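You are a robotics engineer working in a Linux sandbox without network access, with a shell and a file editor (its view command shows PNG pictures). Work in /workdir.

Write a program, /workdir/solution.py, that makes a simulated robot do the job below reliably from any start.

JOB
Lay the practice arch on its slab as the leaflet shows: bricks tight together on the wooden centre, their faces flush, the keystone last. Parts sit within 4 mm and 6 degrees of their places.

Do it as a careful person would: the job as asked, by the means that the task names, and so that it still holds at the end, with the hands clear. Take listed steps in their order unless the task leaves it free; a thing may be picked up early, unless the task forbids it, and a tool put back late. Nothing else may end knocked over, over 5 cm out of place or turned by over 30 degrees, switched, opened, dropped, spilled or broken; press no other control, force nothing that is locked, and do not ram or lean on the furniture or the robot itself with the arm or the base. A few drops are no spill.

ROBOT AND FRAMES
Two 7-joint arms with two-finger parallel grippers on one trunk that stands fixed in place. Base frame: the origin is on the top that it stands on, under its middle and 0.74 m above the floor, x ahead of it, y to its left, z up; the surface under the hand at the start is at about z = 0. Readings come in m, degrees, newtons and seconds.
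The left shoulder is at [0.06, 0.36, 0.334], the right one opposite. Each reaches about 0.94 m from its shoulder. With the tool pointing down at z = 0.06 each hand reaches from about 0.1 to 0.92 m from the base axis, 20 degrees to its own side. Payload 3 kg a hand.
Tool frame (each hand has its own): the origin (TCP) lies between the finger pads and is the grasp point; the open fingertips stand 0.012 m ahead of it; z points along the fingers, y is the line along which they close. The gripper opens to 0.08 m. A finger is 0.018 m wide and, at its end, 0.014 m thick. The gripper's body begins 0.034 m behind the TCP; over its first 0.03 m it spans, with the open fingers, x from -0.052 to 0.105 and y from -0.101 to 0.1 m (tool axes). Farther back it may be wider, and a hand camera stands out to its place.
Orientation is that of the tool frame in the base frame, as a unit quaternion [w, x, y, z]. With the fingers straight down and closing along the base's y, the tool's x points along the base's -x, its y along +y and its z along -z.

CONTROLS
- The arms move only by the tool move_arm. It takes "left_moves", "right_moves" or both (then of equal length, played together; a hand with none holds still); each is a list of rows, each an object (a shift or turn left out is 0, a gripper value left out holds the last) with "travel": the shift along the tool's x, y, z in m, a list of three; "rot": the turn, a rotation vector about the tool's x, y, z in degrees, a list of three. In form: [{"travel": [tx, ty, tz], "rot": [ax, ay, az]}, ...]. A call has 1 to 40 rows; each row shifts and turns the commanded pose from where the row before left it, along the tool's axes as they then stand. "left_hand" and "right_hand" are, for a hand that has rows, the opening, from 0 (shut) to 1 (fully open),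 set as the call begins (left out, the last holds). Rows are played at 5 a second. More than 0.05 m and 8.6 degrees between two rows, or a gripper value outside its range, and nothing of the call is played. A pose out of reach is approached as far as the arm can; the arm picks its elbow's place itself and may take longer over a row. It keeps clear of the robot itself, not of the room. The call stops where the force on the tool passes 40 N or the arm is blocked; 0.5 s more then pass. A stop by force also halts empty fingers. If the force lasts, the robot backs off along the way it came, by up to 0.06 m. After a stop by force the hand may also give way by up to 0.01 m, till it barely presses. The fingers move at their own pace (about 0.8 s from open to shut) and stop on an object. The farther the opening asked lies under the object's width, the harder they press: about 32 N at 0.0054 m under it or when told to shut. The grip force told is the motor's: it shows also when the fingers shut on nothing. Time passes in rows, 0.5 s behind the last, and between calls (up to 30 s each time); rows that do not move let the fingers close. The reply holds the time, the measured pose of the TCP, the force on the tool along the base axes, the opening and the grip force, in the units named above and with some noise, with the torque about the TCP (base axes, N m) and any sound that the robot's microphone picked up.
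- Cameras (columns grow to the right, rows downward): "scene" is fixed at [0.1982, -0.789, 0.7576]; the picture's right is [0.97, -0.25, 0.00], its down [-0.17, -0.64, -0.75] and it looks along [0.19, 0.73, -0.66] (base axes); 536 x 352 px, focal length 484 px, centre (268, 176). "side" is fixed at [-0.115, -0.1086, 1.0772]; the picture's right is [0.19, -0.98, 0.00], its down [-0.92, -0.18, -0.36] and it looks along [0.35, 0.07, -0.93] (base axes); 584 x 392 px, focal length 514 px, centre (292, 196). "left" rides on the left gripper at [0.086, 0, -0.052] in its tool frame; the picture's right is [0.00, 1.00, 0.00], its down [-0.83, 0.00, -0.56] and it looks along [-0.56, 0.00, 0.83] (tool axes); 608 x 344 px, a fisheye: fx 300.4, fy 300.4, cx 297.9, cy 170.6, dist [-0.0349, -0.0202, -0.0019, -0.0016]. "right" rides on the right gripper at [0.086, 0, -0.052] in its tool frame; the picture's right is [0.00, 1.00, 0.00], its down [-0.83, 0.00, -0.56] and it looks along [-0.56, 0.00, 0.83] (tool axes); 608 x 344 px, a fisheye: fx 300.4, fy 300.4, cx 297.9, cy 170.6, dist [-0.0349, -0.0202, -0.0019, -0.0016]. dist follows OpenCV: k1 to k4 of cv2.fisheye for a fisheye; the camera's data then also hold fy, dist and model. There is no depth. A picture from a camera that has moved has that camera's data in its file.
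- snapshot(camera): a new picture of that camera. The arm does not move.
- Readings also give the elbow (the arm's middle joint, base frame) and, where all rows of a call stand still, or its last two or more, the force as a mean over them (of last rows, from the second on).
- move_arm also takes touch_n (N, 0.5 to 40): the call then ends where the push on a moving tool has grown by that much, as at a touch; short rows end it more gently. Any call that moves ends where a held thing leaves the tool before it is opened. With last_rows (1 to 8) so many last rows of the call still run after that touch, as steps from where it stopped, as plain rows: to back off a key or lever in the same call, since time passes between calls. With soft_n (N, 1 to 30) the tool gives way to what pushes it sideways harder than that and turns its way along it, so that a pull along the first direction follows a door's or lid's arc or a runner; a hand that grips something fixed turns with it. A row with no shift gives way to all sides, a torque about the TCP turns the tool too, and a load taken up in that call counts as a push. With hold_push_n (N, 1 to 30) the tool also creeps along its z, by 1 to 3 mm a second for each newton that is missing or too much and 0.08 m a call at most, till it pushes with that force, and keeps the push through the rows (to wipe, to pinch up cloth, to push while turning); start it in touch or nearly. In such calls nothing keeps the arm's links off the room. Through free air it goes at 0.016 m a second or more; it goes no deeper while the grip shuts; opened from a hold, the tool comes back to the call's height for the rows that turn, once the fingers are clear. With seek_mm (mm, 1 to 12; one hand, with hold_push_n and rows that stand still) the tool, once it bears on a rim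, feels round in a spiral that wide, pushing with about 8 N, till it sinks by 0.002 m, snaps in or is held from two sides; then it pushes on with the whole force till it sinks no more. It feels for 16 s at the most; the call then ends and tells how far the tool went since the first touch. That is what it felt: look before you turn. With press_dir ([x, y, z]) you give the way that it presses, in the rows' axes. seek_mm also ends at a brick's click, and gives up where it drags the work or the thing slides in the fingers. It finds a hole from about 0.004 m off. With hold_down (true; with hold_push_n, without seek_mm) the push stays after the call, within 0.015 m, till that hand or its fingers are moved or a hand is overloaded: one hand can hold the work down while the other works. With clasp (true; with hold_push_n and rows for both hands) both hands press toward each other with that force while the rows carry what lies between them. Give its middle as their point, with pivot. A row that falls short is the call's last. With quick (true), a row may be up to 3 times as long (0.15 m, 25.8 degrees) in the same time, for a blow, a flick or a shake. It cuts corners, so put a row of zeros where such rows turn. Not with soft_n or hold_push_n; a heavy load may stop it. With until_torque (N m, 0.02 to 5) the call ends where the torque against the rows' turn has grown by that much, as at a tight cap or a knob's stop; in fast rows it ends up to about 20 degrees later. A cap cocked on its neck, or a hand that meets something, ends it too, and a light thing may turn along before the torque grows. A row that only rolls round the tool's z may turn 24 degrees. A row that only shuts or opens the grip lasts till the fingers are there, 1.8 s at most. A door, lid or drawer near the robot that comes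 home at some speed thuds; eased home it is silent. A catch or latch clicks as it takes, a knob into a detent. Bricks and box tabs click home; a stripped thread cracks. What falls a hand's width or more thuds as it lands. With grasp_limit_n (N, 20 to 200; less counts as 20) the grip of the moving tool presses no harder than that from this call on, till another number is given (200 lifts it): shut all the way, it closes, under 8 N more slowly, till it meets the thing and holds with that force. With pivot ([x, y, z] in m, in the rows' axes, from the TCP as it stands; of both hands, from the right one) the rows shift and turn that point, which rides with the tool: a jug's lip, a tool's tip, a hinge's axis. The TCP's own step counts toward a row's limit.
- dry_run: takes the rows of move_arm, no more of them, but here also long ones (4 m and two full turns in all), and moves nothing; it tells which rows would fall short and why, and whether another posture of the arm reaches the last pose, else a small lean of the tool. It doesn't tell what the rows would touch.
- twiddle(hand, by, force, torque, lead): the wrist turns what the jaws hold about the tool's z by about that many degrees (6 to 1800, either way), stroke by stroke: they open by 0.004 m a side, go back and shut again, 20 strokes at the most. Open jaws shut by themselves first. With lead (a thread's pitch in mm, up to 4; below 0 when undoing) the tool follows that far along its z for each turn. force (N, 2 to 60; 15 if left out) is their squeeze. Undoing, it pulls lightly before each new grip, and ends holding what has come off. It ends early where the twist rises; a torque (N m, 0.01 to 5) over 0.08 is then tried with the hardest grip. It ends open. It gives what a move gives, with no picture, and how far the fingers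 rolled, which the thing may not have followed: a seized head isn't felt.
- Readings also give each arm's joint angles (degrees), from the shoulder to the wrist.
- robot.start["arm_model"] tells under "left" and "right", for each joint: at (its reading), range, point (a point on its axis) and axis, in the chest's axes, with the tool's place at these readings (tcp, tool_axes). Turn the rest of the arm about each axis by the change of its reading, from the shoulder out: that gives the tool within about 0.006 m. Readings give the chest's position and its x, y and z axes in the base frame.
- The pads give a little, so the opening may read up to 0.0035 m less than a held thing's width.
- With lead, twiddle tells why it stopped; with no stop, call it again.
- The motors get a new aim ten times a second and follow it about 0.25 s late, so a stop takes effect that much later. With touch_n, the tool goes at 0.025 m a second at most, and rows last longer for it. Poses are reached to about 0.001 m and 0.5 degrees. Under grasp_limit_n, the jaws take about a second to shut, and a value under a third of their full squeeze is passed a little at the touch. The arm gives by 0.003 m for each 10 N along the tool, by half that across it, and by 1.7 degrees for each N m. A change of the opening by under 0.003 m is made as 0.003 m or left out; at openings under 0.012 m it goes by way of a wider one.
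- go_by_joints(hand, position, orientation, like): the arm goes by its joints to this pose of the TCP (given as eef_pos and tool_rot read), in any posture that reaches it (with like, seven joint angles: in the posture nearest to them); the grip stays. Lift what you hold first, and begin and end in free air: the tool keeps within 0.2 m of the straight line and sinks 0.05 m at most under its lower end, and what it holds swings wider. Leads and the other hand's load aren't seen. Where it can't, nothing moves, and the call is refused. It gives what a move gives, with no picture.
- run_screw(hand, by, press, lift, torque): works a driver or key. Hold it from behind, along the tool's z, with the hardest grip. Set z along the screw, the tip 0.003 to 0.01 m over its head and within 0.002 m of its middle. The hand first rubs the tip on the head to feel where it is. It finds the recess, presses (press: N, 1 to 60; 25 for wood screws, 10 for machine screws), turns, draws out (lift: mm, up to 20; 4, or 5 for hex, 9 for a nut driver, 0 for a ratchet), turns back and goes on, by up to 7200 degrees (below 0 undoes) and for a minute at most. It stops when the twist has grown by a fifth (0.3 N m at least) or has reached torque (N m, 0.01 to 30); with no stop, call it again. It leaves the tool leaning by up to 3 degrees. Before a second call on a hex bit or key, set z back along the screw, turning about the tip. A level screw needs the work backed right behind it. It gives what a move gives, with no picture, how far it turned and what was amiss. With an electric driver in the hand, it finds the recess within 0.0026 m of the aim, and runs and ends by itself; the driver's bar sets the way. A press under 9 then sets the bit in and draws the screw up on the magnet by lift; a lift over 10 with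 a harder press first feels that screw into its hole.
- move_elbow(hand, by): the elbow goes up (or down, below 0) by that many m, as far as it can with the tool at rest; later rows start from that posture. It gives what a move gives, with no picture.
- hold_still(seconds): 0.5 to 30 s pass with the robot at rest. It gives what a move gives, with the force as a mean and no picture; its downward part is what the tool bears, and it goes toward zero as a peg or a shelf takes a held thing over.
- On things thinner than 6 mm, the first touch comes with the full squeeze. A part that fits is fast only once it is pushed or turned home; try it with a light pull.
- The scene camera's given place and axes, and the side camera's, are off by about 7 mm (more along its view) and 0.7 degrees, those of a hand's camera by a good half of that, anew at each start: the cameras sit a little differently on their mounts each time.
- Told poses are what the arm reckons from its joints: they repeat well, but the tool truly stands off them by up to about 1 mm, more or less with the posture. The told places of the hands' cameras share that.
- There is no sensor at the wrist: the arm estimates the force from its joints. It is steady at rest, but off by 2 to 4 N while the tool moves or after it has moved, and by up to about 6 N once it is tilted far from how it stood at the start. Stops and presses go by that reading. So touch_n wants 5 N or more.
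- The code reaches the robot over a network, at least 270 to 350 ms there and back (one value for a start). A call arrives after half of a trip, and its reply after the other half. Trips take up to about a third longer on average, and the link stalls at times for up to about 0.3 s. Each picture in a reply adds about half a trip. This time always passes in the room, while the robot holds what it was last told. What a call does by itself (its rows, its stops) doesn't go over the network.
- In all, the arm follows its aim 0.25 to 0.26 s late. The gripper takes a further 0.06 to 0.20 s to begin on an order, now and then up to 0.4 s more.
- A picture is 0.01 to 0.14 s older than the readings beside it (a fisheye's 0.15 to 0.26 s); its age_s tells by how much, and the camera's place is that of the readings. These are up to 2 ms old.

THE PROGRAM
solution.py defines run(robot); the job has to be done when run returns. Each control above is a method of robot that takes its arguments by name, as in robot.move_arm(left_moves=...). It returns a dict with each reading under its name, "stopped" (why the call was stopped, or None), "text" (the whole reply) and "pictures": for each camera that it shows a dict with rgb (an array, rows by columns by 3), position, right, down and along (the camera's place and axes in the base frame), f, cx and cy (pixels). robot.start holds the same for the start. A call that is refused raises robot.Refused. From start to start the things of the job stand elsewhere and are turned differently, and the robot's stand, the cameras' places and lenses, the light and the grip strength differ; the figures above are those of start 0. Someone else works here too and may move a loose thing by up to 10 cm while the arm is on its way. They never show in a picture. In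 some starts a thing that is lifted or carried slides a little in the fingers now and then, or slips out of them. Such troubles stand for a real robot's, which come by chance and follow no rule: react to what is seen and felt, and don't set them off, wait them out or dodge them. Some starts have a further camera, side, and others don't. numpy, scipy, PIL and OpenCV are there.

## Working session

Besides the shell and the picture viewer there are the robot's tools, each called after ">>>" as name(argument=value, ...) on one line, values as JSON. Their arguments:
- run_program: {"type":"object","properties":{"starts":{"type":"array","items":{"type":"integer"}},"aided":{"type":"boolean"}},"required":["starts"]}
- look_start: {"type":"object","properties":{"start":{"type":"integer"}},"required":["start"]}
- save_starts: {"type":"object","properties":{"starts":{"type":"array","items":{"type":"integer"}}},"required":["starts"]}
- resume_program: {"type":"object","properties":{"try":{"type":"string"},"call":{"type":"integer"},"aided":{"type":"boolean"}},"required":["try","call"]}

Start 0 reads:
time: 0.0
left_eef_pos: [0.555, 0.0748, 0.252]
left_tool_rot: [0.0, 0.0, 1.0, 0.0]
left_wrist_force: [0.0, 0.0, 0.0]
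left_moment: [0.0, 0.0, 0.0]
left_width: 0.08
left_grasp_force: 0.1
left_joint angles: [35.7, 9.1, -5.9, 119.4, 1.2, 51.6, 29.2]
left_elbow: [0.1709, 0.291, 0.633]
right_eef_pos: [0.5594, -0.3683, 0.327]
right_tool_rot: [0.0, 0.0, 1.0, 0.0]
right_wrist_force: [0.0, 0.0, 0.0]
right_moment: [0.0, 0.0, 0.0]
right_width: 0.08
right_grasp_force: 0.1
right_joint angles: [-1.9, -7.8, 1.0, 128.3, 0.2, 59.5, -1.0]
right_elbow: [0.0991, -0.3599, 0.658]
chest position: [0.0, 0.0001, 0.334]
chest axes: [[1.0, 0.0, 0.0], [0.0, 1.0, 0.0], [0.0, 0.0, 1.0]]
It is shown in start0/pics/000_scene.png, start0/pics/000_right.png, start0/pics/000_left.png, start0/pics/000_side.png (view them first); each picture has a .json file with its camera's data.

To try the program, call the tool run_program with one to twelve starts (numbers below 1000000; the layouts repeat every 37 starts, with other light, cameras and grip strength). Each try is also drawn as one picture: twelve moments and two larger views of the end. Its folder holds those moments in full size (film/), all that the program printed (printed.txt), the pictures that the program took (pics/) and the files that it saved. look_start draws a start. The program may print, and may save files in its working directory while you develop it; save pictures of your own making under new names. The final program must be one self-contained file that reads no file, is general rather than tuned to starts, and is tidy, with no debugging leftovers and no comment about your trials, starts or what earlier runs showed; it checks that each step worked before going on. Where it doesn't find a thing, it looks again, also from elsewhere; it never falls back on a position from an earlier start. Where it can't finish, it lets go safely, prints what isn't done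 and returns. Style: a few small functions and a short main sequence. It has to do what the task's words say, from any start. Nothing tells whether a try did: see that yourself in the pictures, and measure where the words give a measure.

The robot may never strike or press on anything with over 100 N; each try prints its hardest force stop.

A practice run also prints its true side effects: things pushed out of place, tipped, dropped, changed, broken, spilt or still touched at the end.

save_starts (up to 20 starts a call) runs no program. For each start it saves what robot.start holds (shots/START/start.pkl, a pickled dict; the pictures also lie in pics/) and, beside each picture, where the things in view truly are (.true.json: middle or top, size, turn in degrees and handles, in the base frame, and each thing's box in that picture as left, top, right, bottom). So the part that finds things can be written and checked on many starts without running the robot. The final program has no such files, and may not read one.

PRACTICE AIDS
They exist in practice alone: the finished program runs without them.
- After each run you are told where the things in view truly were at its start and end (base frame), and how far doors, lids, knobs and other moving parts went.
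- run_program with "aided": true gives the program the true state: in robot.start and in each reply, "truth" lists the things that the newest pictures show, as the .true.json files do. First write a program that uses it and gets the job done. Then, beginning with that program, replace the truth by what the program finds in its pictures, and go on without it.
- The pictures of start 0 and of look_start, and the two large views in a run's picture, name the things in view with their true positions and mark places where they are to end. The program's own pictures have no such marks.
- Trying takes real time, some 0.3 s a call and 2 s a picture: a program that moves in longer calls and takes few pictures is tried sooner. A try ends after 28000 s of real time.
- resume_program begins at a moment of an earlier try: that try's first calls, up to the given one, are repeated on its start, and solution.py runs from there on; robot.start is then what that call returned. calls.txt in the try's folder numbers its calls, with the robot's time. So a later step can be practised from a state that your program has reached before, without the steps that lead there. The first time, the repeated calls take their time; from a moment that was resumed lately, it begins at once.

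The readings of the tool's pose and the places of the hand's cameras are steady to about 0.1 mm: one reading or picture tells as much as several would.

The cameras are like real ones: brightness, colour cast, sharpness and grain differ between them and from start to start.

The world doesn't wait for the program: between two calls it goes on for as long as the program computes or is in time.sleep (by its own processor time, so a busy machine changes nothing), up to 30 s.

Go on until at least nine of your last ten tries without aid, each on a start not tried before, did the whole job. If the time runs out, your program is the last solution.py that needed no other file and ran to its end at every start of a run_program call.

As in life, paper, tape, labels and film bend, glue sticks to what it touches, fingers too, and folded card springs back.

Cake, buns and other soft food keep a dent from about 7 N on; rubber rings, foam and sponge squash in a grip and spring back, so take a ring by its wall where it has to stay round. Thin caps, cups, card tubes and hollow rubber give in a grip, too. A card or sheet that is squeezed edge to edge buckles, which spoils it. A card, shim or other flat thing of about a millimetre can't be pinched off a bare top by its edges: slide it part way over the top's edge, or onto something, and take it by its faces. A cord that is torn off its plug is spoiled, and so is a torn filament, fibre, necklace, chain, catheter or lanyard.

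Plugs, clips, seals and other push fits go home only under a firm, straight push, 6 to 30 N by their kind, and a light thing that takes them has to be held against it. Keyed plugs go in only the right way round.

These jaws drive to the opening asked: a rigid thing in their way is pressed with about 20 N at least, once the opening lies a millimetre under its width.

```bash
cd /workdir; ls -laR . | head -60; cat start0/pics/*.json; nproc; free -g; python3 -c "import cv2, scipy, numpy; print(cv2.__version__, scipy.__version__, numpy.__version__)"
```

```text
.:
total 16
drwxr-xr-x  4 agent agent 4096 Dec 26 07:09 .
drwxr-xr-x 22 root  root  4096 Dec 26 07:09 ..
drwxr-xr-x  2 agent agent 4096 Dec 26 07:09 pics
drwxr-xr-x  3 agent agent 4096 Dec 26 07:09 start0

./pics:
total 8
drwxr-xr-x 2 agent agent 4096 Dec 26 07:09 .
drwxr-xr-x 4 agent agent 4096 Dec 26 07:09 ..

./start0:
total 12
drwxr-xr-x 3 agent agent 4096 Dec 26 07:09 .
drwxr-xr-x 4 agent agent 4096 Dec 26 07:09 ..
drwxr-xr-x 2 agent agent 4096 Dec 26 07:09 pics

./start0/pics:
total 1272
drwxr-xr-x 2 agent agent   4096 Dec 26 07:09 .
drwxr-xr-x 3 agent agent   4096 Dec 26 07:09 ..
-rw-r--r-- 1 agent agent    275 Jan  1  1970 000_left.json
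-rw-r--r-- 1 agent agent 304102 Jan  1  1970 000_left.png
-rw-r--r-- 1 agent agent    277 Jan  1  1970 000_right.json
-rw-r--r-- 1 agent agent 279441 Jan  1  1970 000_right.png
-rw-r--r-- 1 agent agent    198 Jan  1  1970 000_scene.json
-rw-r--r-- 1 agent agent 296209 Jan  1  1970 000_scene.png
-rw-r--r-- 1 agent agent    198 Jan  1  1970 000_side.json
-rw-r--r-- 1 agent agent 387671 Jan  1  1970 000_side.png
{"position": [0.4682, 0.0744, 0.3036], "right": [-0.0023, 1.0, -0.0008], "down": [0.8269, 0.0023, 0.5623], "along": [0.5623, 0.0007, -0.8269], "f": 300.4, "cx": 297.9, "cy": 170.6, "fy": 300.4, "dist": [-0.0349, -0.0202, -0.0019, -0.0016], "model": "fisheye", "age_s": 0.193}{"position": [0.4726, -0.3685, 0.3801], "right": [-0.0013, 1.0, -0.0011], "down": [0.8271, 0.0016, 0.5621], "along": [0.5621, -0.0002, -0.8271], "f": 300.4, "cx": 297.9, "cy": 170.6, "fy": 300.4, "dist": [-0.0349, -0.0202, -0.0019, -0.0016], "model": "fisheye", "age_s": 0.193}{"position": [0.1982, -0.789, 0.7576], "right": [0.9678, -0.2516, 0.0], "down": [-0.1663, -0.6397, -0.7504], "along": [0.1888, 0.7263, -0.6609], "f": 483.6, "cx": 268.0, "cy": 176.0, "age_s": 0.024}{"position": [-0.115, -0.1086, 1.0772], "right": [0.1918, -0.9814, 0.0], "down": [-0.9159, -0.179, -0.3592], "along": [0.3525, 0.0689, -0.9333], "f": 514.3, "cx": 292.0, "cy": 196.0, "age_s": 0.018}2
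               total        used        free      shared  buff/cache   available
Mem:               3           0           3           0           0           3
Swap:              0           0           0
4.12.0 1.16.1 2.3.5
```

View /workdir/start0/pics/000_scene.png

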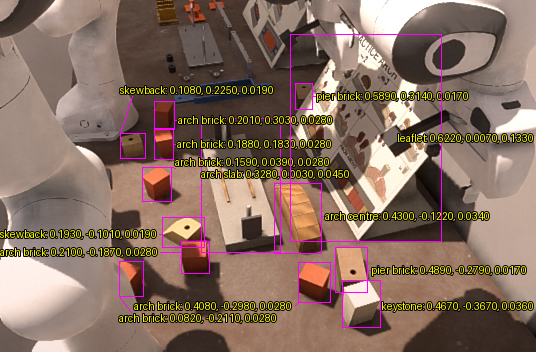

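View /workdir/start0/pics/000_right.png

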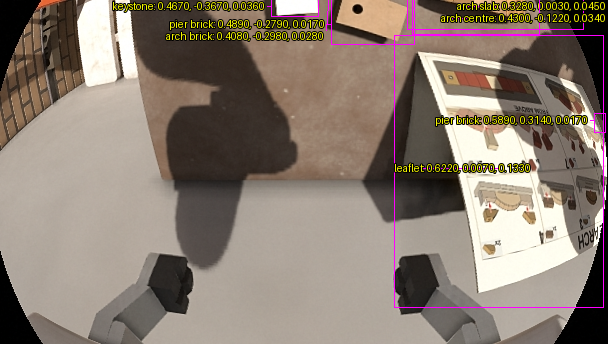

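View /workdir/start0/pics/000_left.png

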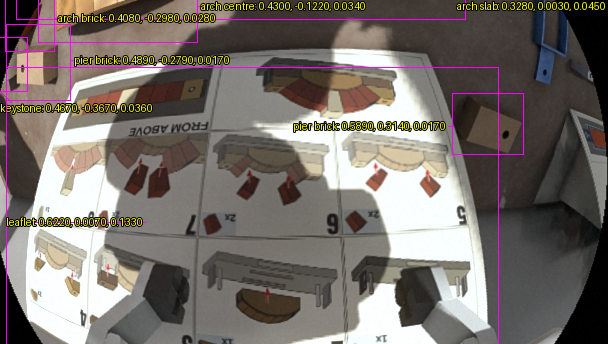

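View /workdir/start0/pics/000_side.png

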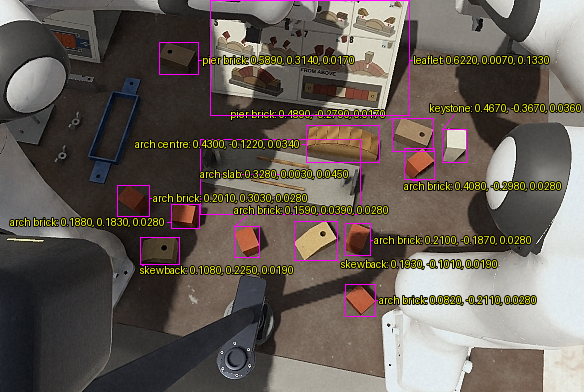

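>>> save_starts(starts=[0,1,2,3,4,5,6,7,8,9,10,11,12,13,14,15,16,17,18,19])

```text
shots/0: start.pkl, pics/000_scene.true.json, pics/000_right.true.json, pics/000_left.true.json, pics/000_side.true.json
shots/1: start.pkl, pics/000_scene.true.json, pics/000_right.true.json, pics/000_left.true.json, pics/000_side.true.json
shots/2: start.pkl, pics/000_scene.true.json, pics/000_right.true.json, pics/000_left.true.json, pics/000_side.true.json
shots/3: start.pkl, pics/000_scene.true.json, pics/000_right.true.json, pics/000_left.true.json, pics/000_side.true.json
shots/4: start.pkl, pics/000_scene.true.json, pics/000_right.true.json, pics/000_left.true.json, pics/000_side.true.json
shots/5: start.pkl, pics/000_scene.true.json, pics/000_right.true.json, pics/000_left.true.json, pics/000_side.true.json
shots/6: start.pkl, pics/000_scene.true.json, pics/000_right.true.json, pics/000_left.true.json, pics/000_side.true.json
shots/7: start.pkl, pics/000_scene.true.json, pics/000_right.true.json, pics/000_left.true.json, pics/000_side.true.json
shots/8: start.pkl, pics/000_scene.true.json, pics/000_right.true.json, pics/000_left.true.json, pics/000_side.true.json
shots/9: start.pkl, pics/000_scene.true.json, pics/000_right.true.json, pics/000_left.true.json, pics/000_side.true.json
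shots/10: start.pkl, pics/000_scene.true.json, pics/000_right.true.json, pics/000_left.true.json, pics/000_side.true.json
shots/11: start.pkl, pics/000_scene.true.json, pics/000_right.true.json, pics/000_left.true.json, pics/000_side.true.json
shots/12: start.pkl, pics/000_scene.true.json, pics/000_right.true.json, pics/000_left.true.json, pics/000_side.true.json
shots/13: start.pkl, pics/000_scene.true.json, pics/000_right.true.json, pics/000_left.true.json, pics/000_side.true.json
shots/14: start.pkl, pics/000_scene.true.json, pics/000_right.true.json, pics/000_left.true.json, pics/000_side.true.json
shots/15: start.pkl, pics/000_scene.true.json, pics/000_right.true.json, pics/000_left.true.json, pics/000_side.true.json
shots/16: start.pkl, pics/000_scene.true.json, pics/000_right.true.json, pics/000_left.true.json, pics/000_side.true.json
shots/17: start.pkl, pics/000_scene.true.json, pics/000_right.true.json, pics/000_left.true.json, pics/000_side.true.json
shots/18: start.pkl, pics/000_scene.true.json, pics/000_right.true.json, pics/000_left.true.json, pics/000_side.true.json
shots/19: start.pkl, pics/000_scene.true.json, pics/000_right.true.json, pics/000_left.true.json, pics/000_side.true.json
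```

>>> look_start(start=1)

```text
time: 0.0
left_eef_pos: [0.5854, 0.1698, 0.2837]
left_tool_rot: [0.0, 0.0, 1.0, 0.0]
left_wrist_force: [0.0, 0.0, 0.0]
left_moment: [0.0, 0.0, 0.0]
left_width: 0.08
left_grasp_force: 0.1
left_joint angles: [15.6, 4.8, 4.4, 120.1, -0.4, 55.2, 20.2]
left_elbow: [0.1631, 0.325, 0.6419]
right_eef_pos: [0.5147, -0.2818, 0.2828]
right_tool_rot: [0.0, 0.0, 1.0, 0.0]
right_wrist_force: [0.0, 0.0, 0.0]
right_moment: [0.0, 0.0, 0.0]
right_width: 0.08
right_grasp_force: 0.0
right_joint angles: [4.8, -11.3, 4.9, 139.1, 1.2, 52.2, 8.8]
right_elbow: [0.0779, -0.351, 0.6601]
chest position: [0.0001, -0.0001, 0.3339]
chest axes: [[1.0, 0.0, 0.0], [0.0, 1.0, 0.0], [0.0, 0.0, 1.0]]
head pan, tilt: [5.3, 65.1]
pictures: runs/002_start1/pics/000_scene.png, runs/002_start1/pics/000_right.png, runs/002_start1/pics/000_left.png, runs/002_start1/pics/000_side.png
```

```bash
cd /workdir; ls shots/0 shots/0/pics runs/*; cat shots/0/pics/000_side.true.json; echo; cat shots/0/pics/000_left.true.json; python3 -c "
import pickle
d=pickle.load(open('shots/0/start.pkl','rb'))
for k,v in d.items():
    if k!='pictures': print(k,':',v)
    else:
        for c,p in v.items(): print(c,{a:(b if a!='rgb' else b.shape) for a,b in p.items()})
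"
```

```text
runs/002_start1:
pics

shots/0:
pics
start.pkl

shots/0/pics:
000_left.json
000_left.png
000_left.true.json
000_right.json
000_right.png
000_right.true.json
000_scene.json
000_scene.png
000_scene.true.json
000_side.json
000_side.png
000_side.true.json
{"time_s": 0.0, "things": [{"name": "arch slab", "centre": [0.328, 0.003, 0.045], "size": [0.344, 0.11, 0.089], "yaw": -91.0, "tilt": 0, "foot_top_z": [0.0, 0.089], "box": [200, 139, 360, 214]}, {"name": "arch centre", "centre": [0.43, -0.122, 0.034], "size": [0.161, 0.046, 0.067], "yaw": -87.0, "tilt": 0, "foot_top_z": [0.0, 0.067], "box": [306, 125, 379, 162]}, {"name": "pier brick", "centre": [0.589, 0.314, 0.017], "size": [0.078, 0.046, 0.034], "yaw": 80.0, "tilt": 0, "foot_top_z": [0.0, 0.034], "box": [159, 42, 198, 74]}, {"name": "skewback", "centre": [0.108, 0.225, 0.019], "size": [0.078, 0.046, 0.039], "yaw": -83.0, "tilt": 0, "foot_top_z": [0.0, 0.039], "box": [140, 237, 179, 264]}, {"name": "pier brick", "centre": [0.489, -0.279, 0.017], "size": [0.078, 0.046, 0.034], "yaw": -103.0, "tilt": 0, "foot_top_z": [0.0, 0.034], "box": [392, 118, 433, 151]}, {"name": "skewback", "centre": [0.193, -0.101, 0.019], "size": [0.078, 0.046, 0.039], "yaw": -49.0, "tilt": 0, "foot_top_z": [0.0, 0.039], "box": [294, 221, 337, 260]}, {"name": "arch brick", "centre": [0.159, 0.039, 0.028], "size": [0.038, 0.046, 0.055], "yaw": -56.0, "tilt": 0, "foot_top_z": [0.0, 0.055], "box": [234, 226, 259, 257]}, {"name": "arch brick", "centre": [0.188, 0.183, 0.028], "size": [0.038, 0.046, 0.055], "yaw": 3.0, "tilt": 0, "foot_top_z": [0.0, 0.055], "box": [171, 204, 199, 228]}, {"name": "arch brick", "centre": [0.201, 0.303, 0.028], "size": [0.038, 0.046, 0.055], "yaw": 158.0, "tilt": 0, "foot_top_z": [0.0, 0.055], "box": [117, 185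, 149, 216]}, {"name": "arch brick", "centre": [0.21, -0.187, 0.028], "size": [0.038, 0.046, 0.055], "yaw": 78.0, "tilt": 0, "foot_top_z": [0.0, 0.055], "box": [345, 223, 370, 255]}, {"name": "arch brick", "centre": [0.408, -0.298, 0.028], "size": [0.038, 0.046, 0.055], "yaw": 49.0, "tilt": 0, "foot_top_z": [0.0, 0.055], "box": [404, 148, 434, 179]}, {"name": "arch brick", "centre": [0.082, -0.211, 0.028], "size": [0.038, 0.046, 0.055], "yaw": 142.0, "tilt": 0, "foot_top_z": [0.0, 0.055], "box": [345, 284, 375, 316]}, {"name": "keystone", "centre": [0.467, -0.367, 0.036], "size": [0.042, 0.046, 0.071], "yaw": 94.0, "tilt": 0, "foot_top_z": [0.0, 0.071], "box": [442, 129, 466, 162]}, {"name": "leaflet", "centre": [0.622, 0.007, 0.133], "size": [0.42, 0.193, 0.265], "yaw": -88.0, "tilt": 0, "foot_top_z": [0.0, 0.265], "box": [210, 0, 409, 115]}]}
{"time_s": 0.0, "things": [{"name": "arch slab", "centre": [0.328, 0.003, 0.045], "size": [0.344, 0.11, 0.089], "yaw": -91.0, "tilt": 0, "foot_top_z": [0.0, 0.089], "box": [16, -122, 465, 19]}, {"name": "arch centre", "centre": [0.43, -0.122, 0.034], "size": [0.161, 0.046, 0.067], "yaw": -87.0, "tilt": 0, "foot_top_z": [0.0, 0.067], "box": [38, -66, 197, 42]}, {"name": "pier brick", "centre": [0.589, 0.314, 0.017], "size": [0.078, 0.046, 0.034], "yaw": 80.0, "tilt": 0, "foot_top_z": [0.0, 0.034], "box": [452, 93, 523, 154]}, {"name": "skewback", "centre": [0.108, 0.225, 0.019], "size": [0.078, 0.046, 0.039], "yaw": -83.0, "tilt": 0, "foot_top_z": [0.0, 0.039]}, {"name": "pier brick", "centre": [0.489, -0.279, 0.017], "size": [0.078, 0.046, 0.034], "yaw": -103.0, "tilt": 0, "foot_top_z": [0.0, 0.034], "box": [6, 24, 70, 100]}, {"name": "skewback", "centre": [0.193, -0.101, 0.019], "size": [0.078, 0.046, 0.039], "yaw": -49.0, "tilt":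 0, "foot_top_z": [0.0, 0.039]}, {"name": "arch brick", "centre": [0.159, 0.039, 0.028], "size": [0.038, 0.046, 0.055], "yaw": -56.0, "tilt": 0, "foot_top_z": [0.0, 0.055]}, {"name": "arch brick", "centre": [0.188, 0.183, 0.028], "size": [0.038, 0.046, 0.055], "yaw": 3.0, "tilt": 0, "foot_top_z": [0.0, 0.055]}, {"name": "arch brick", "centre": [0.201, 0.303, 0.028], "size": [0.038, 0.046, 0.055], "yaw": 158.0, "tilt": 0, "foot_top_z": [0.0, 0.055]}, {"name": "arch brick", "centre": [0.21, -0.187, 0.028], "size": [0.038, 0.046, 0.055], "yaw": 78.0, "tilt": 0, "foot_top_z": [0.0, 0.055]}, {"name": "arch brick", "centre": [0.408, -0.298, 0.028], "size": [0.038, 0.046, 0.055], "yaw": 49.0, "tilt": 0, "foot_top_z": [0.0, 0.055], "box": [5, -21, 54, 51]}, {"name": "arch brick", "centre": [0.082, -0.211, 0.028], "size": [0.038, 0.046, 0.055], "yaw": 142.0, "tilt": 0, "foot_top_z": [0.0, 0.055]}, {"name": "keystone", "centre": [0.467, -0.367, 0.036], "size": [0.042, 0.046, 0.071], "yaw": 94.0, "tilt": 0, "foot_top_z": [0.0, 0.071], "box": [-5, 37, 27, 91]}, {"name": "leaflet", "centre": [0.622, 0.007, 0.133], "size": [0.42, 0.193, 0.265], "yaw": -88.0, "tilt": 0, "foot_top_z": [0.0, 0.265], "box": [6, 67, 498, 374]}]}stopped : None
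text : time: 0.0
left_eef_pos: [0.555, 0.0748, 0.252]
left_tool_rot: [0.0, 0.0, 1.0, 0.0]
left_wrist_force: [0.0, 0.0, 0.0]
left_moment: [0.0, 0.0, 0.0]
left_width: 0.08
left_grasp_force: 0.1
left_joint angles: [35.7, 9.1, -5.9, 119.4, 1.2, 51.6, 29.2]
left_elbow: [0.1709, 0.291, 0.633]
right_eef_pos: [0.5594, -0.3683, 0.327]
right_tool_rot: [0.0, 0.0, 1.0, 0.0]
right_wrist_force: [0.0, 0.0, 0.0]
right_moment: [0.0, 0.0, 0.0]
right_width: 0.08
right_grasp_force: 0.1
right_joint angles: [-1.9, -7.8, 1.0, 128.3, 0.2, 59.5, -1.0]
right_elbow: [0.0991, -0.3599, 0.658]
chest position: [0.0, 0.0001, 0.334]
chest axes: [[1.0, 0.0, 0.0], [0.0, 1.0, 0.0], [0.0, 0.0, 1.0]]
time : 0.0
left_eef_pos : [0.555, 0.0748, 0.252]
left_tool_rot : [0.0, 0.0, 1.0, 0.0]
left_wrist_force : [0.0, 0.0, 0.0]
left_moment : [0.0, 0.0, 0.0]
left_width : 0.08
left_grasp_force : 0.1
left_joint angles : [35.7, 9.1, -5.9, 119.4, 1.2, 51.6, 29.2]
left_elbow : [0.1709, 0.291, 0.633]
right_eef_pos : [0.5594, -0.3683, 0.327]
right_tool_rot : [0.0, 0.0, 1.0, 0.0]
right_wrist_force : [0.0, 0.0, 0.0]
right_moment : [0.0, 0.0, 0.0]
right_width : 0.08
right_grasp_force : 0.1
right_joint angles : [-1.9, -7.8, 1.0, 128.3, 0.2, 59.5, -1.0]
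right_elbow : [0.0991, -0.3599, 0.658]
chest position : [0.0, 0.0001, 0.334]
chest axes : [[1.0, 0.0, 0.0], [0.0, 1.0, 0.0], [0.0, 0.0, 1.0]]
scene {'position': array([ 0.1982, -0.789 ,  0.7576]), 'right': array([ 0.9678, -0.2516,  0.    ]), 'down': array([-0.1663, -0.6397, -0.7504]), 'along': array([ 0.1888,  0.7263, -0.6609]), 'f': 483.6, 'cx': 268.0, 'cy': 176.0, 'age_s': 0.024, 'rgb': (352, 536, 3)}
right {'position': array([ 0.4726, -0.3685,  0.3801]), 'right': array([-0.0013,  1.    , -0.0011]), 'down': array([0.8271, 0.0016, 0.5621]), 'along': array([ 5.621e-01, -2.000e-04, -8.271e-01]), 'f': 300.4, 'cx': 297.9, 'cy': 170.6, 'fy': 300.4, 'dist': array([-0.0349, -0.0202, -0.0019, -0.0016]), 'model': 'fisheye', 'age_s': 0.193, 'rgb': (344, 608, 3)}
left {'position': array([0.4682, 0.0744, 0.3036]), 'right': array([-2.3e-03,  1.0e+00, -8.0e-04]), 'down': array([0.8269, 0.0023, 0.5623]), 'along': array([ 5.623e-01,  7.000e-04, -8.269e-01]), 'f': 300.4, 'cx': 297.9, 'cy': 170.6, 'fy': 300.4, 'dist': array([-0.0349, -0.0202, -0.0019, -0.0016]), 'model': 'fisheye', 'age_s': 0.193, 'rgb': (344, 608, 3)}
side {'position': array([-0.115 , -0.1086,  1.0772]), 'right': array([ 0.1918, -0.9814,  0.    ]), 'down': array([-0.9159, -0.179 , -0.3592]), 'along': array([ 0.3525,  0.0689, -0.9333]), 'f': 514.3, 'cx': 292.0, 'cy': 196.0, 'age_s': 0.018, 'rgb': (392, 584, 3)}
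arm_model : {'left': {'at': [35.67, 9.09, -5.88, 119.39, 1.18, 51.59, 29.17], 'range': [[-164.0, 164.0], [-99.0, 99.0], [-164.0, 164.0], [6.0, 174.0], [-164.0, 164.0], [-33.0, 179.0], [-209.0, 119.0]], 'point': [[0.06, 0.36, 0.0], [0.06, 0.36, 0.0], [0.1006, 0.3309, 0.3121], [0.1713, 0.2905, 0.2991], [0.4781, 0.1176, 0.1251], [0.4781, 0.1176, 0.1251], [0.5549, 0.0748, 0.0181]], 'axis': [[0.0, 0.0, -1.0], [0.5831, 0.8124, 0.0], [-0.1283, 0.0921, -0.9874], [0.4978, 0.8671, 0.0162], [-0.6844, 0.3813, 0.6214], [0.4867, 0.8736, 0.0], [0.0002, -0.0001, 1.0]], 'slides': [False, False, False, False, False, False, False], 'tcp': [0.5549, 0.0748, -0.0819], 'tool_axes': [[-1.0, -0.0007, 0.0002], [-0.0007, 1.0, 0.0001], [-0.0002, 0.0001, -1.0]]}, 'right': {'at': [-1.94, -7.77, 0.97, 128.31, 0.16, 59.48, -1.04], 'range': [[-164.0, 164.0], [-99.0, 99.0], [-164.0, 164.0], [6.0, 174.0], [-164.0, 164.0], [-33.0, 179.0], [-209.0, 119.0]], 'point': [[0.06, -0.36, 0.0], [0.06, -0.36, 0.0], [0.0173, -0.3586, 0.3131], [0.099, -0.3599, 0.3243], [0.4716, -0.3666, 0.2002], [0.4716, -0.3666, 0.2002], [0.5596, -0.3682, 0.0932]], 'axis': [[0.0, 0.0, 1.0], [0.0338, 0.9994, 0.0], [-0.1351, 0.0046, 0.9908], [0.0171, 0.9999, -0.0023], [0.8611, -0.0159, -0.5082], [0.0185, 0.9998, 0.0001], [-0.0004, 0.0001, -1.0]], 'slides': [False, False, False, False, False, False, False], 'tcp': [0.5595, -0.3682, -0.0068], 'tool_axes': [[-1.0, 0.0003, 0.0004], [0.0003, 1.0, 0.0001], [-0.0004, 0.0001, -1.0]]}}
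```

>>> save_starts(starts=[20,21,22,23,24,25,26,27,28,29,30,31,32,33,34,35,36])

```text
shots/20: start.pkl, pics/000_scene.true.json, pics/000_right.true.json, pics/000_left.true.json, pics/000_side.true.json
shots/21: start.pkl, pics/000_scene.true.json, pics/000_right.true.json, pics/000_left.true.json, pics/000_side.true.json
shots/22: start.pkl, pics/000_scene.true.json, pics/000_right.true.json, pics/000_left.true.json, pics/000_side.true.json
shots/23: start.pkl, pics/000_scene.true.json, pics/000_right.true.json, pics/000_left.true.json, pics/000_side.true.json
shots/24: start.pkl, pics/000_scene.true.json, pics/000_right.true.json, pics/000_left.true.json, pics/000_side.true.json
shots/25: start.pkl, pics/000_scene.true.json, pics/000_right.true.json, pics/000_left.true.json, pics/000_side.true.json
shots/26: start.pkl, pics/000_scene.true.json, pics/000_right.true.json, pics/000_left.true.json, pics/000_side.true.json
shots/27: start.pkl, pics/000_scene.true.json, pics/000_right.true.json, pics/000_left.true.json, pics/000_side.true.json
shots/28: start.pkl, pics/000_scene.true.json, pics/000_right.true.json, pics/000_left.true.json, pics/000_side.true.json
shots/29: start.pkl, pics/000_scene.true.json, pics/000_right.true.json, pics/000_left.true.json, pics/000_side.true.json
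shots/30: start.pkl, pics/000_scene.true.json, pics/000_right.true.json, pics/000_left.true.json, pics/000_side.true.json
shots/31: start.pkl, pics/000_scene.true.json, pics/000_right.true.json, pics/000_left.true.json, pics/000_side.true.json
shots/32: start.pkl, pics/000_scene.true.json, pics/000_right.true.json, pics/000_left.true.json, pics/000_side.true.json
shots/33: start.pkl, pics/000_scene.true.json, pics/000_right.true.json, pics/000_left.true.json, pics/000_side.true.json
shots/34: start.pkl, pics/000_scene.true.json, pics/000_right.true.json, pics/000_left.true.json, pics/000_side.true.json
shots/35: start.pkl, pics/000_scene.true.json, pics/000_right.true.json, pics/000_left.true.json, pics/000_side.true.json
shots/36: start.pkl, pics/000_scene.true.json, pics/000_right.true.json, pics/000_left.true.json, pics/000_side.true.json
```

```bash
cd /workdir; mkdir -p v; cat > montage.py <<'E'
import sys, cv2, numpy as np
def montage(files, cols, scale, out):
    ims=[cv2.imread(f) for f in files]
    ims=[cv2.resize(i,None,fx=scale,fy=scale,interpolation=cv2.INTER_CUBIC) for i in ims]
    h=max(i.shape[0] for i in ims); w=max(i.shape[1] for i in ims)
    rows=(len(ims)+cols-1)//cols
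    M=np.zeros((rows*h,cols*w,3),np.uint8)
    for k,i in enumerate(ims):
        M[k//cols*h:k//cols*h+i.shape[0],k%cols*w:k%cols*w+i.shape[1]]=i
    cv2.imwrite(out,M)
if __name__=='__main__':
    montage(sys.argv[4:],int(sys.argv[2]),float(sys.argv[3]),sys.argv[1])
E
python3 montage.py v/a.png 2 1.6 shots/0/pics/000_{scene,side,left,right}.png
python3 montage.py v/b.png 3 1 shots/{1,2,3,4,5,6,7,8,9}/pics/000_side.png
python3 - <<'E'
import json,glob
for s in range(37):
    T={}
    allt=[]
    for f in glob.glob(f'shots/{s}/pics/*.true.json'):
        for t in json.load(open(f))['things']:
            k=(t['name'],tuple(t['centre']))
            T[k]=t
    from collections import Counter
    print(s,len(glob.glob(f'shots/{s}/pics/*.true.json')),dict(Counter(k[0] for k in T)))
    for k,t in T.items():
        if k[0] in('arch slab','leaflet','arch centre'): print('    ',t['name'],t['centre'],t['size'],t['yaw'],t['tilt'])
E
```

```text
0 4 {'arch slab': 1, 'arch centre': 1, 'pier brick': 2, 'skewback': 2, 'arch brick': 6, 'keystone': 1, 'leaflet': 1}
     arch slab [0.328, 0.003, 0.045] [0.344, 0.11, 0.089] -91.0 0
     arch centre [0.43, -0.122, 0.034] [0.161, 0.046, 0.067] -87.0 0
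     leaflet [0.622, 0.007, 0.133] [0.42, 0.193, 0.265] -88.0 0
1 4 {'arch slab': 1, 'arch centre': 1, 'pier brick': 2, 'skewback': 2, 'arch brick': 6, 'keystone': 1, 'leaflet': 1, 'filling collar': 1}
     arch slab [0.364, -0.049, 0.045] [0.344, 0.11, 0.089] -88.0 0
     arch centre [0.468, -0.005, 0.034] [0.161, 0.046, 0.067] -88.0 0
     leaflet [0.631, -0.027, 0.133] [0.42, 0.193, 0.265] -92.0 0
2 4 {'arch slab': 1, 'arch centre': 1, 'pier brick': 2, 'skewback': 2, 'arch brick': 6, 'keystone': 1, 'leaflet': 1, 'filling collar': 1, 'wing nut': 1}
     arch slab [0.352, -0.032, 0.045] [0.344, 0.11, 0.089] -91.0 0
     arch centre [0.465, -0.028, 0.034] [0.161, 0.046, 0.067] -83.0 0
     leaflet [0.63, 0.083, 0.133] [0.42, 0.193, 0.265] -90.0 0
3 4 {'arch slab': 1, 'arch centre': 1, 'pier brick': 2, 'skewback': 2, 'arch brick': 6, 'keystone': 1, 'filling collar': 1, 'leaflet': 1, 'wing nut': 1}
     arch slab [0.349, -0.433, 0.045] [0.344, 0.11, 0.089] -91.0 0
     arch centre [0.472, -0.532, 0.034] [0.161, 0.046, 0.067] 97.0 0
     leaflet [0.625, -0.459, 0.133] [0.42, 0.193, 0.265] -90.0 0
4 4 {'arch slab': 1, 'arch centre': 1, 'pier brick': 2, 'skewback': 2, 'arch brick': 6, 'keystone': 1, 'leaflet': 1, 'filling collar': 1, 'wing nut': 1}
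     arch slab [0.354, -0.115, 0.045] [0.344, 0.11, 0.089] -87.0 0
     arch centre [0.306, -0.402, 0.034] [0.161, 0.046, 0.067] -94.0 0
     leaflet [0.646, -0.224, 0.133] [0.42, 0.193, 0.265] -90.0 0
5 4 {'arch slab': 1, 'arch centre': 1, 'pier brick': 2, 'skewback': 2, 'arch brick': 6, 'keystone': 1, 'leaflet': 1}
     arch slab [0.344, -0.052, 0.045] [0.344, 0.11, 0.089] -90.0 0
     arch centre [0.464, -0.036, 0.034] [0.161, 0.046, 0.067] -98.0 0
     leaflet [0.621, -0.087, 0.133] [0.42, 0.193, 0.265] -87.0 0
6 4 {'arch slab': 1, 'arch centre': 1, 'pier brick': 2, 'skewback': 2, 'arch brick': 6, 'keystone': 1, 'leaflet': 1, 'filling collar': 1}
     arch slab [0.349, -0.006, 0.045] [0.344, 0.11, 0.089] -85.0 0
     arch centre [0.469, -0.036, 0.034] [0.161, 0.046, 0.067] -91.0 0
     leaflet [0.625, 0.022, 0.133] [0.42, 0.193, 0.265] -94.0 0
7 4 {'arch slab': 1, 'arch centre': 1, 'pier brick': 2, 'skewback': 2, 'arch brick': 6, 'keystone': 1, 'leaflet': 1, 'filling collar': 1}
     arch slab [0.325, -0.011, 0.045] [0.344, 0.11, 0.089] -98.0 0
     arch centre [0.449, -0.063, 0.034] [0.161, 0.046, 0.067] -87.0 0
     leaflet [0.641, -0.025, 0.133] [0.42, 0.193, 0.265] -90.0 0
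8 4 {'arch slab': 1, 'arch centre': 1, 'pier brick': 2, 'skewback': 2, 'arch brick': 6, 'keystone': 1, 'leaflet': 1, 'filling collar': 1}
     arch slab [0.329, -0.053, 0.045] [0.344, 0.11, 0.089] -88.0 0
     arch centre [0.454, -0.082, 0.034] [0.161, 0.046, 0.067] 80.0 0
     leaflet [0.641, 0.057, 0.133] [0.42, 0.193, 0.265] -91.0 0
9 4 {'arch slab': 1, 'arch centre': 1, 'pier brick': 2, 'skewback': 2, 'arch brick': 6, 'keystone': 1, 'leaflet': 1, 'filling collar': 1, 'wing nut': 1}
     arch slab [0.362, 0.075, 0.045] [0.344, 0.11, 0.089] -90.0 0
     arch centre [0.474, 0.122, 0.034] [0.161, 0.046, 0.067] -95.0 0
     leaflet [0.635, 0.049, 0.133] [0.42, 0.193, 0.265] -93.0 0
10 4 {'arch slab': 1, 'arch centre': 1, 'pier brick': 2, 'skewback': 2, 'arch brick': 6, 'keystone': 1, 'leaflet': 1}
     arch slab [0.361, -0.046, 0.045] [0.344, 0.11, 0.089] -85.0 0
     arch centre [0.486, -0.037, 0.034] [0.161, 0.046, 0.067] -84.0 0
     leaflet [0.648, -0.004, 0.133] [0.42, 0.193, 0.265] -89.0 0
11 4 {'arch slab': 1, 'arch centre': 1, 'pier brick': 2, 'skewback': 2, 'arch brick': 6, 'keystone': 1, 'filling collar': 1, 'leaflet': 1, 'wing nut': 1}
     arch slab [0.375, -0.001, 0.045] [0.344, 0.11, 0.089] -92.0 0
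     arch centre [0.498, 0.078, 0.034] [0.161, 0.046, 0.067] -88.0 0
     leaflet [0.649, -0.016, 0.133] [0.42, 0.193, 0.265] -91.0 0
12 4 {'arch slab': 1, 'arch centre': 1, 'pier brick': 2, 'skewback': 2, 'arch brick': 6, 'keystone': 1, 'leaflet': 1}
     arch slab [0.356, 0.001, 0.045] [0.344, 0.11, 0.089] -93.0 0
     arch centre [0.481, -0.068, 0.034] [0.161, 0.046, 0.067] 104.0 0
     leaflet [0.642, -0.021, 0.133] [0.42, 0.193, 0.265] -91.0 0
13 4 {'arch slab': 1, 'arch centre': 1, 'pier brick': 2, 'skewback': 2, 'arch brick': 6, 'keystone': 1, 'leaflet': 1, 'filling collar': 1}
     arch slab [0.22, 0.109, 0.045] [0.344, 0.11, 0.089] -1.0 0
     arch centre [0.485, -0.066, 0.034] [0.161, 0.046, 0.067] -81.0 0
     leaflet [0.647, -0.021, 0.133] [0.42, 0.193, 0.265] -89.0 0
14 4 {'arch slab': 1, 'arch centre': 1, 'pier brick': 2, 'skewback': 2, 'arch brick': 6, 'keystone': 1, 'leaflet': 1}
     arch slab [0.373, -0.043, 0.045] [0.344, 0.11, 0.089] -89.0 0
     arch centre [0.476, 0.075, 0.034] [0.161, 0.046, 0.067] -91.0 0
     leaflet [0.641, -0.025, 0.133] [0.42, 0.193, 0.265] -90.0 0
15 4 {'arch slab': 1, 'arch centre': 1, 'pier brick': 2, 'skewback': 2, 'arch brick': 6, 'keystone': 1, 'leaflet': 1, 'filling collar': 1}
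     arch slab [0.357, -0.015, 0.045] [0.344, 0.11, 0.089] -92.0 0
     arch centre [0.479, 0.039, 0.034] [0.161, 0.046, 0.067] -94.0 0
     leaflet [0.64, 0.057, 0.133] [0.42, 0.193, 0.265] -91.0 0
16 4 {'arch slab': 1, 'arch centre': 1, 'pier brick': 2, 'skewback': 2, 'arch brick': 6, 'keystone': 1, 'leaflet': 1, 'filling collar': 1}
     arch slab [0.362, 0.025, 0.045] [0.344, 0.11, 0.089] -90.0 0
     arch centre [0.148, -0.163, 0.034] [0.161, 0.046, 0.067] 120.0 0
     leaflet [0.646, 0.009, 0.133] [0.42, 0.193, 0.265] -88.0 0
17 4 {'arch slab': 1, 'arch centre': 1, 'pier brick': 2, 'skewback': 2, 'arch brick': 6, 'keystone': 1, 'leaflet': 1, 'filling collar': 1, 'wing nut': 1}
     arch slab [0.318, 0.022, 0.045] [0.344, 0.11, 0.089] 90.0 0
     arch centre [0.423, 0.075, 0.034] [0.161, 0.046, 0.067] -84.0 0
     leaflet [0.573, 0.032, 0.133] [0.42, 0.193, 0.265] -90.0 0
18 4 {'arch slab': 1, 'arch centre': 1, 'pier brick': 2, 'skewback': 2, 'arch brick': 6, 'keystone': 1, 'leaflet': 1}
     arch slab [0.373, -0.06, 0.045] [0.344, 0.11, 0.089] -91.0 0
     arch centre [0.474, -0.025, 0.034] [0.161, 0.046, 0.067] -88.0 0
     leaflet [0.618, -0.006, 0.133] [0.42, 0.193, 0.265] -89.0 0
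19 4 {'arch slab': 1, 'arch centre': 1, 'pier brick': 2, 'skewback': 2, 'arch brick': 6, 'keystone': 1, 'leaflet': 1}
     arch slab [0.349, -0.05, 0.045] [0.344, 0.11, 0.089] -93.0 0
     arch centre [0.479, 0.134, 0.034] [0.161, 0.046, 0.067] 74.0 0
     leaflet [0.639, -0.071, 0.133] [0.42, 0.193, 0.265] -90.0 0
20 4 {'arch slab': 1, 'arch centre': 1, 'pier brick': 2, 'skewback': 2, 'arch brick': 6, 'keystone': 1, 'leaflet': 1, 'filling collar': 1}
     arch slab [0.347, -0.188, 0.045] [0.344, 0.11, 0.089] -91.0 0
     arch centre [0.463, -0.196, 0.034] [0.161, 0.046, 0.067] -79.0 0
     leaflet [0.618, -0.198, 0.133] [0.42, 0.193, 0.265] -90.0 0
21 4 {'arch slab': 1, 'arch centre': 1, 'pier brick': 2, 'skewback': 2, 'arch brick': 6, 'keystone': 1, 'leaflet': 1, 'filling collar': 1}
     arch slab [0.374, 0.057, 0.045] [0.344, 0.11, 0.089] -92.0 0
     arch centre [0.172, -0.008, 0.034] [0.161, 0.046, 0.067] 32.0 0
     leaflet [0.636, 0.067, 0.133] [0.42, 0.193, 0.265] -90.0 0
22 4 {'arch slab': 1, 'arch centre': 1, 'pier brick': 2, 'skewback': 2, 'arch brick': 6, 'keystone': 1, 'leaflet': 1, 'filling collar': 1, 'wing nut': 1}
     arch slab [0.314, 0.178, 0.045] [0.344, 0.11, 0.089] -88.0 0
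     arch centre [0.427, 0.117, 0.034] [0.161, 0.046, 0.067] -90.0 0
     leaflet [0.567, 0.152, 0.133] [0.42, 0.193, 0.265] -89.0 0
23 4 {'arch slab': 1, 'arch centre': 1, 'pier brick': 2, 'skewback': 2, 'arch brick': 6, 'keystone': 1, 'mould wall': 1, 'leaflet': 1, 'wing nut': 1}
     arch slab [0.362, -0.525, 0.045] [0.344, 0.11, 0.089] -90.0 0
     arch centre [0.18, -0.524, 0.034] [0.161, 0.046, 0.067] 47.0 0
     leaflet [0.641, 0.215, 0.133] [0.42, 0.193, 0.265] -90.0 0
24 4 {'arch slab': 1, 'arch centre': 1, 'pier brick': 2, 'skewback': 2, 'arch brick': 6, 'keystone': 1, 'leaflet': 1, 'filling collar': 1}
     arch slab [0.335, -0.009, 0.045] [0.344, 0.11, 0.089] -97.0 0
     arch centre [0.473, -0.093, 0.034] [0.161, 0.046, 0.067] -81.0 0
     leaflet [0.637, 0.004, 0.133] [0.42, 0.193, 0.265] -86.0 0
25 4 {'arch slab': 1, 'arch centre': 1, 'pier brick': 2, 'skewback': 2, 'arch brick': 6, 'keystone': 1, 'leaflet': 1, 'filling collar': 1}
     arch slab [0.386, -0.199, 0.045] [0.344, 0.11, 0.089] -92.0 0
     arch centre [0.496, -0.331, 0.034] [0.161, 0.046, 0.067] 88.0 0
     leaflet [0.641, -0.225, 0.133] [0.42, 0.193, 0.265] -90.0 0
26 4 {'arch slab': 1, 'arch centre': 1, 'pier brick': 2, 'skewback': 2, 'arch brick': 6, 'keystone': 1, 'leaflet': 1}
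     arch slab [0.348, -0.006, 0.045] [0.344, 0.11, 0.089] -88.0 0
     arch centre [0.469, -0.016, 0.034] [0.161, 0.046, 0.067] -94.0 0
     leaflet [0.646, -0.029, 0.133] [0.42, 0.193, 0.265] -90.0 0
27 4 {'arch slab': 1, 'arch centre': 1, 'pier brick': 2, 'skewback': 2, 'arch brick': 6, 'keystone': 1, 'leaflet': 1, 'filling collar': 1, 'wing nut': 1}
     arch slab [0.362, -0.3, 0.045] [0.344, 0.11, 0.089] -90.0 0
     arch centre [0.471, -0.342, 0.034] [0.161, 0.046, 0.067] -89.0 0
     leaflet [0.616, -0.292, 0.133] [0.42, 0.193, 0.265] -90.0 0
28 4 {'arch slab': 1, 'arch centre': 1, 'pier brick': 2, 'skewback': 2, 'arch brick': 6, 'keystone': 1, 'leaflet': 1}
     arch slab [0.342, -0.034, 0.045] [0.344, 0.11, 0.089] -86.0 0
     arch centre [0.459, -0.014, 0.034] [0.161, 0.046, 0.067] -89.0 0
     leaflet [0.637, 0.075, 0.133] [0.42, 0.193, 0.265] -93.0 0
29 4 {'arch slab': 1, 'arch centre': 1, 'pier brick': 2, 'skewback': 2, 'arch brick': 6, 'keystone': 1, 'leaflet': 1, 'filling collar': 1}
     arch slab [0.344, -0.153, 0.045] [0.344, 0.11, 0.089] -86.0 0
     arch centre [0.467, -0.076, 0.034] [0.161, 0.046, 0.067] 101.0 0
     leaflet [0.63, -0.163, 0.133] [0.42, 0.193, 0.265] -90.0 0
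30 4 {'arch slab': 1, 'arch centre': 1, 'pier brick': 2, 'skewback': 2, 'arch brick': 6, 'keystone': 1, 'leaflet': 1, 'filling collar': 1}
     arch slab [0.386, 0.009, 0.045] [0.344, 0.11, 0.089] -90.0 0
     arch centre [0.487, 0.095, 0.034] [0.161, 0.046, 0.067] -88.0 0
     leaflet [0.645, 0.005, 0.133] [0.42, 0.193, 0.265] -90.0 0
31 4 {'arch slab': 1, 'arch centre': 1, 'pier brick': 2, 'skewback': 2, 'arch brick': 6, 'keystone': 1, 'leaflet': 1}
     arch slab [0.35, -0.025, 0.045] [0.344, 0.11, 0.089] -88.0 0
     arch centre [0.461, -0.08, 0.034] [0.161, 0.046, 0.067] -91.0 0
     leaflet [0.641, 0.015, 0.133] [0.42, 0.193, 0.265] -87.0 0
32 4 {'arch slab': 1, 'arch centre': 1, 'pier brick': 2, 'skewback': 2, 'arch brick': 6, 'keystone': 1, 'leaflet': 1, 'filling collar': 1, 'wing nut': 1}
     arch slab [0.368, 0.018, 0.045] [0.344, 0.11, 0.089] 91.0 0
     arch centre [0.492, -0.048, 0.034] [0.161, 0.046, 0.067] -92.0 0
     leaflet [0.641, -0.025, 0.133] [0.42, 0.193, 0.265] -90.0 0
33 4 {'arch slab': 1, 'arch centre': 1, 'pier brick': 2, 'skewback': 2, 'arch brick': 6, 'keystone': 1, 'leaflet': 1}
     arch slab [0.373, -0.155, 0.045] [0.344, 0.11, 0.089] -91.0 0
     arch centre [0.474, -0.125, 0.034] [0.161, 0.046, 0.067] -88.0 0
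     leaflet [0.62, -0.14, 0.133] [0.42, 0.193, 0.265] -92.0 0
34 4 {'arch slab': 1, 'arch centre': 1, 'pier brick': 2, 'skewback': 2, 'arch brick': 6, 'keystone': 1, 'leaflet': 1, 'filling collar': 1}
     arch slab [0.373, -0.011, 0.045] [0.344, 0.11, 0.089] -90.0 0
     arch centre [0.491, -0.027, 0.034] [0.161, 0.046, 0.067] -90.0 0
     leaflet [0.634, -0.046, 0.133] [0.42, 0.193, 0.265] -92.0 0
35 4 {'arch slab': 1, 'arch centre': 1, 'pier brick': 2, 'skewback': 2, 'arch brick': 6, 'keystone': 1, 'leaflet': 1, 'filling collar': 1, 'wing nut': 1}
     arch slab [0.382, 0.082, 0.045] [0.344, 0.11, 0.089] -85.0 0
     arch centre [0.495, -0.016, 0.034] [0.161, 0.046, 0.067] -86.0 0
     leaflet [0.641, 0.075, 0.133] [0.42, 0.193, 0.265] -90.0 0
36 4 {'arch slab': 1, 'arch centre': 1, 'pier brick': 2, 'skewback': 2, 'arch brick': 6, 'keystone': 1, 'leaflet': 1, 'filling collar': 1, 'wing nut': 1}
     arch slab [0.353, 0.034, 0.045] [0.344, 0.11, 0.089] -88.0 0
     arch centre [0.475, 0.026, 0.034] [0.161, 0.046, 0.067] -80.0 0
     leaflet [0.644, 0.081, 0.133] [0.42, 0.193, 0.265] -90.0 0
```

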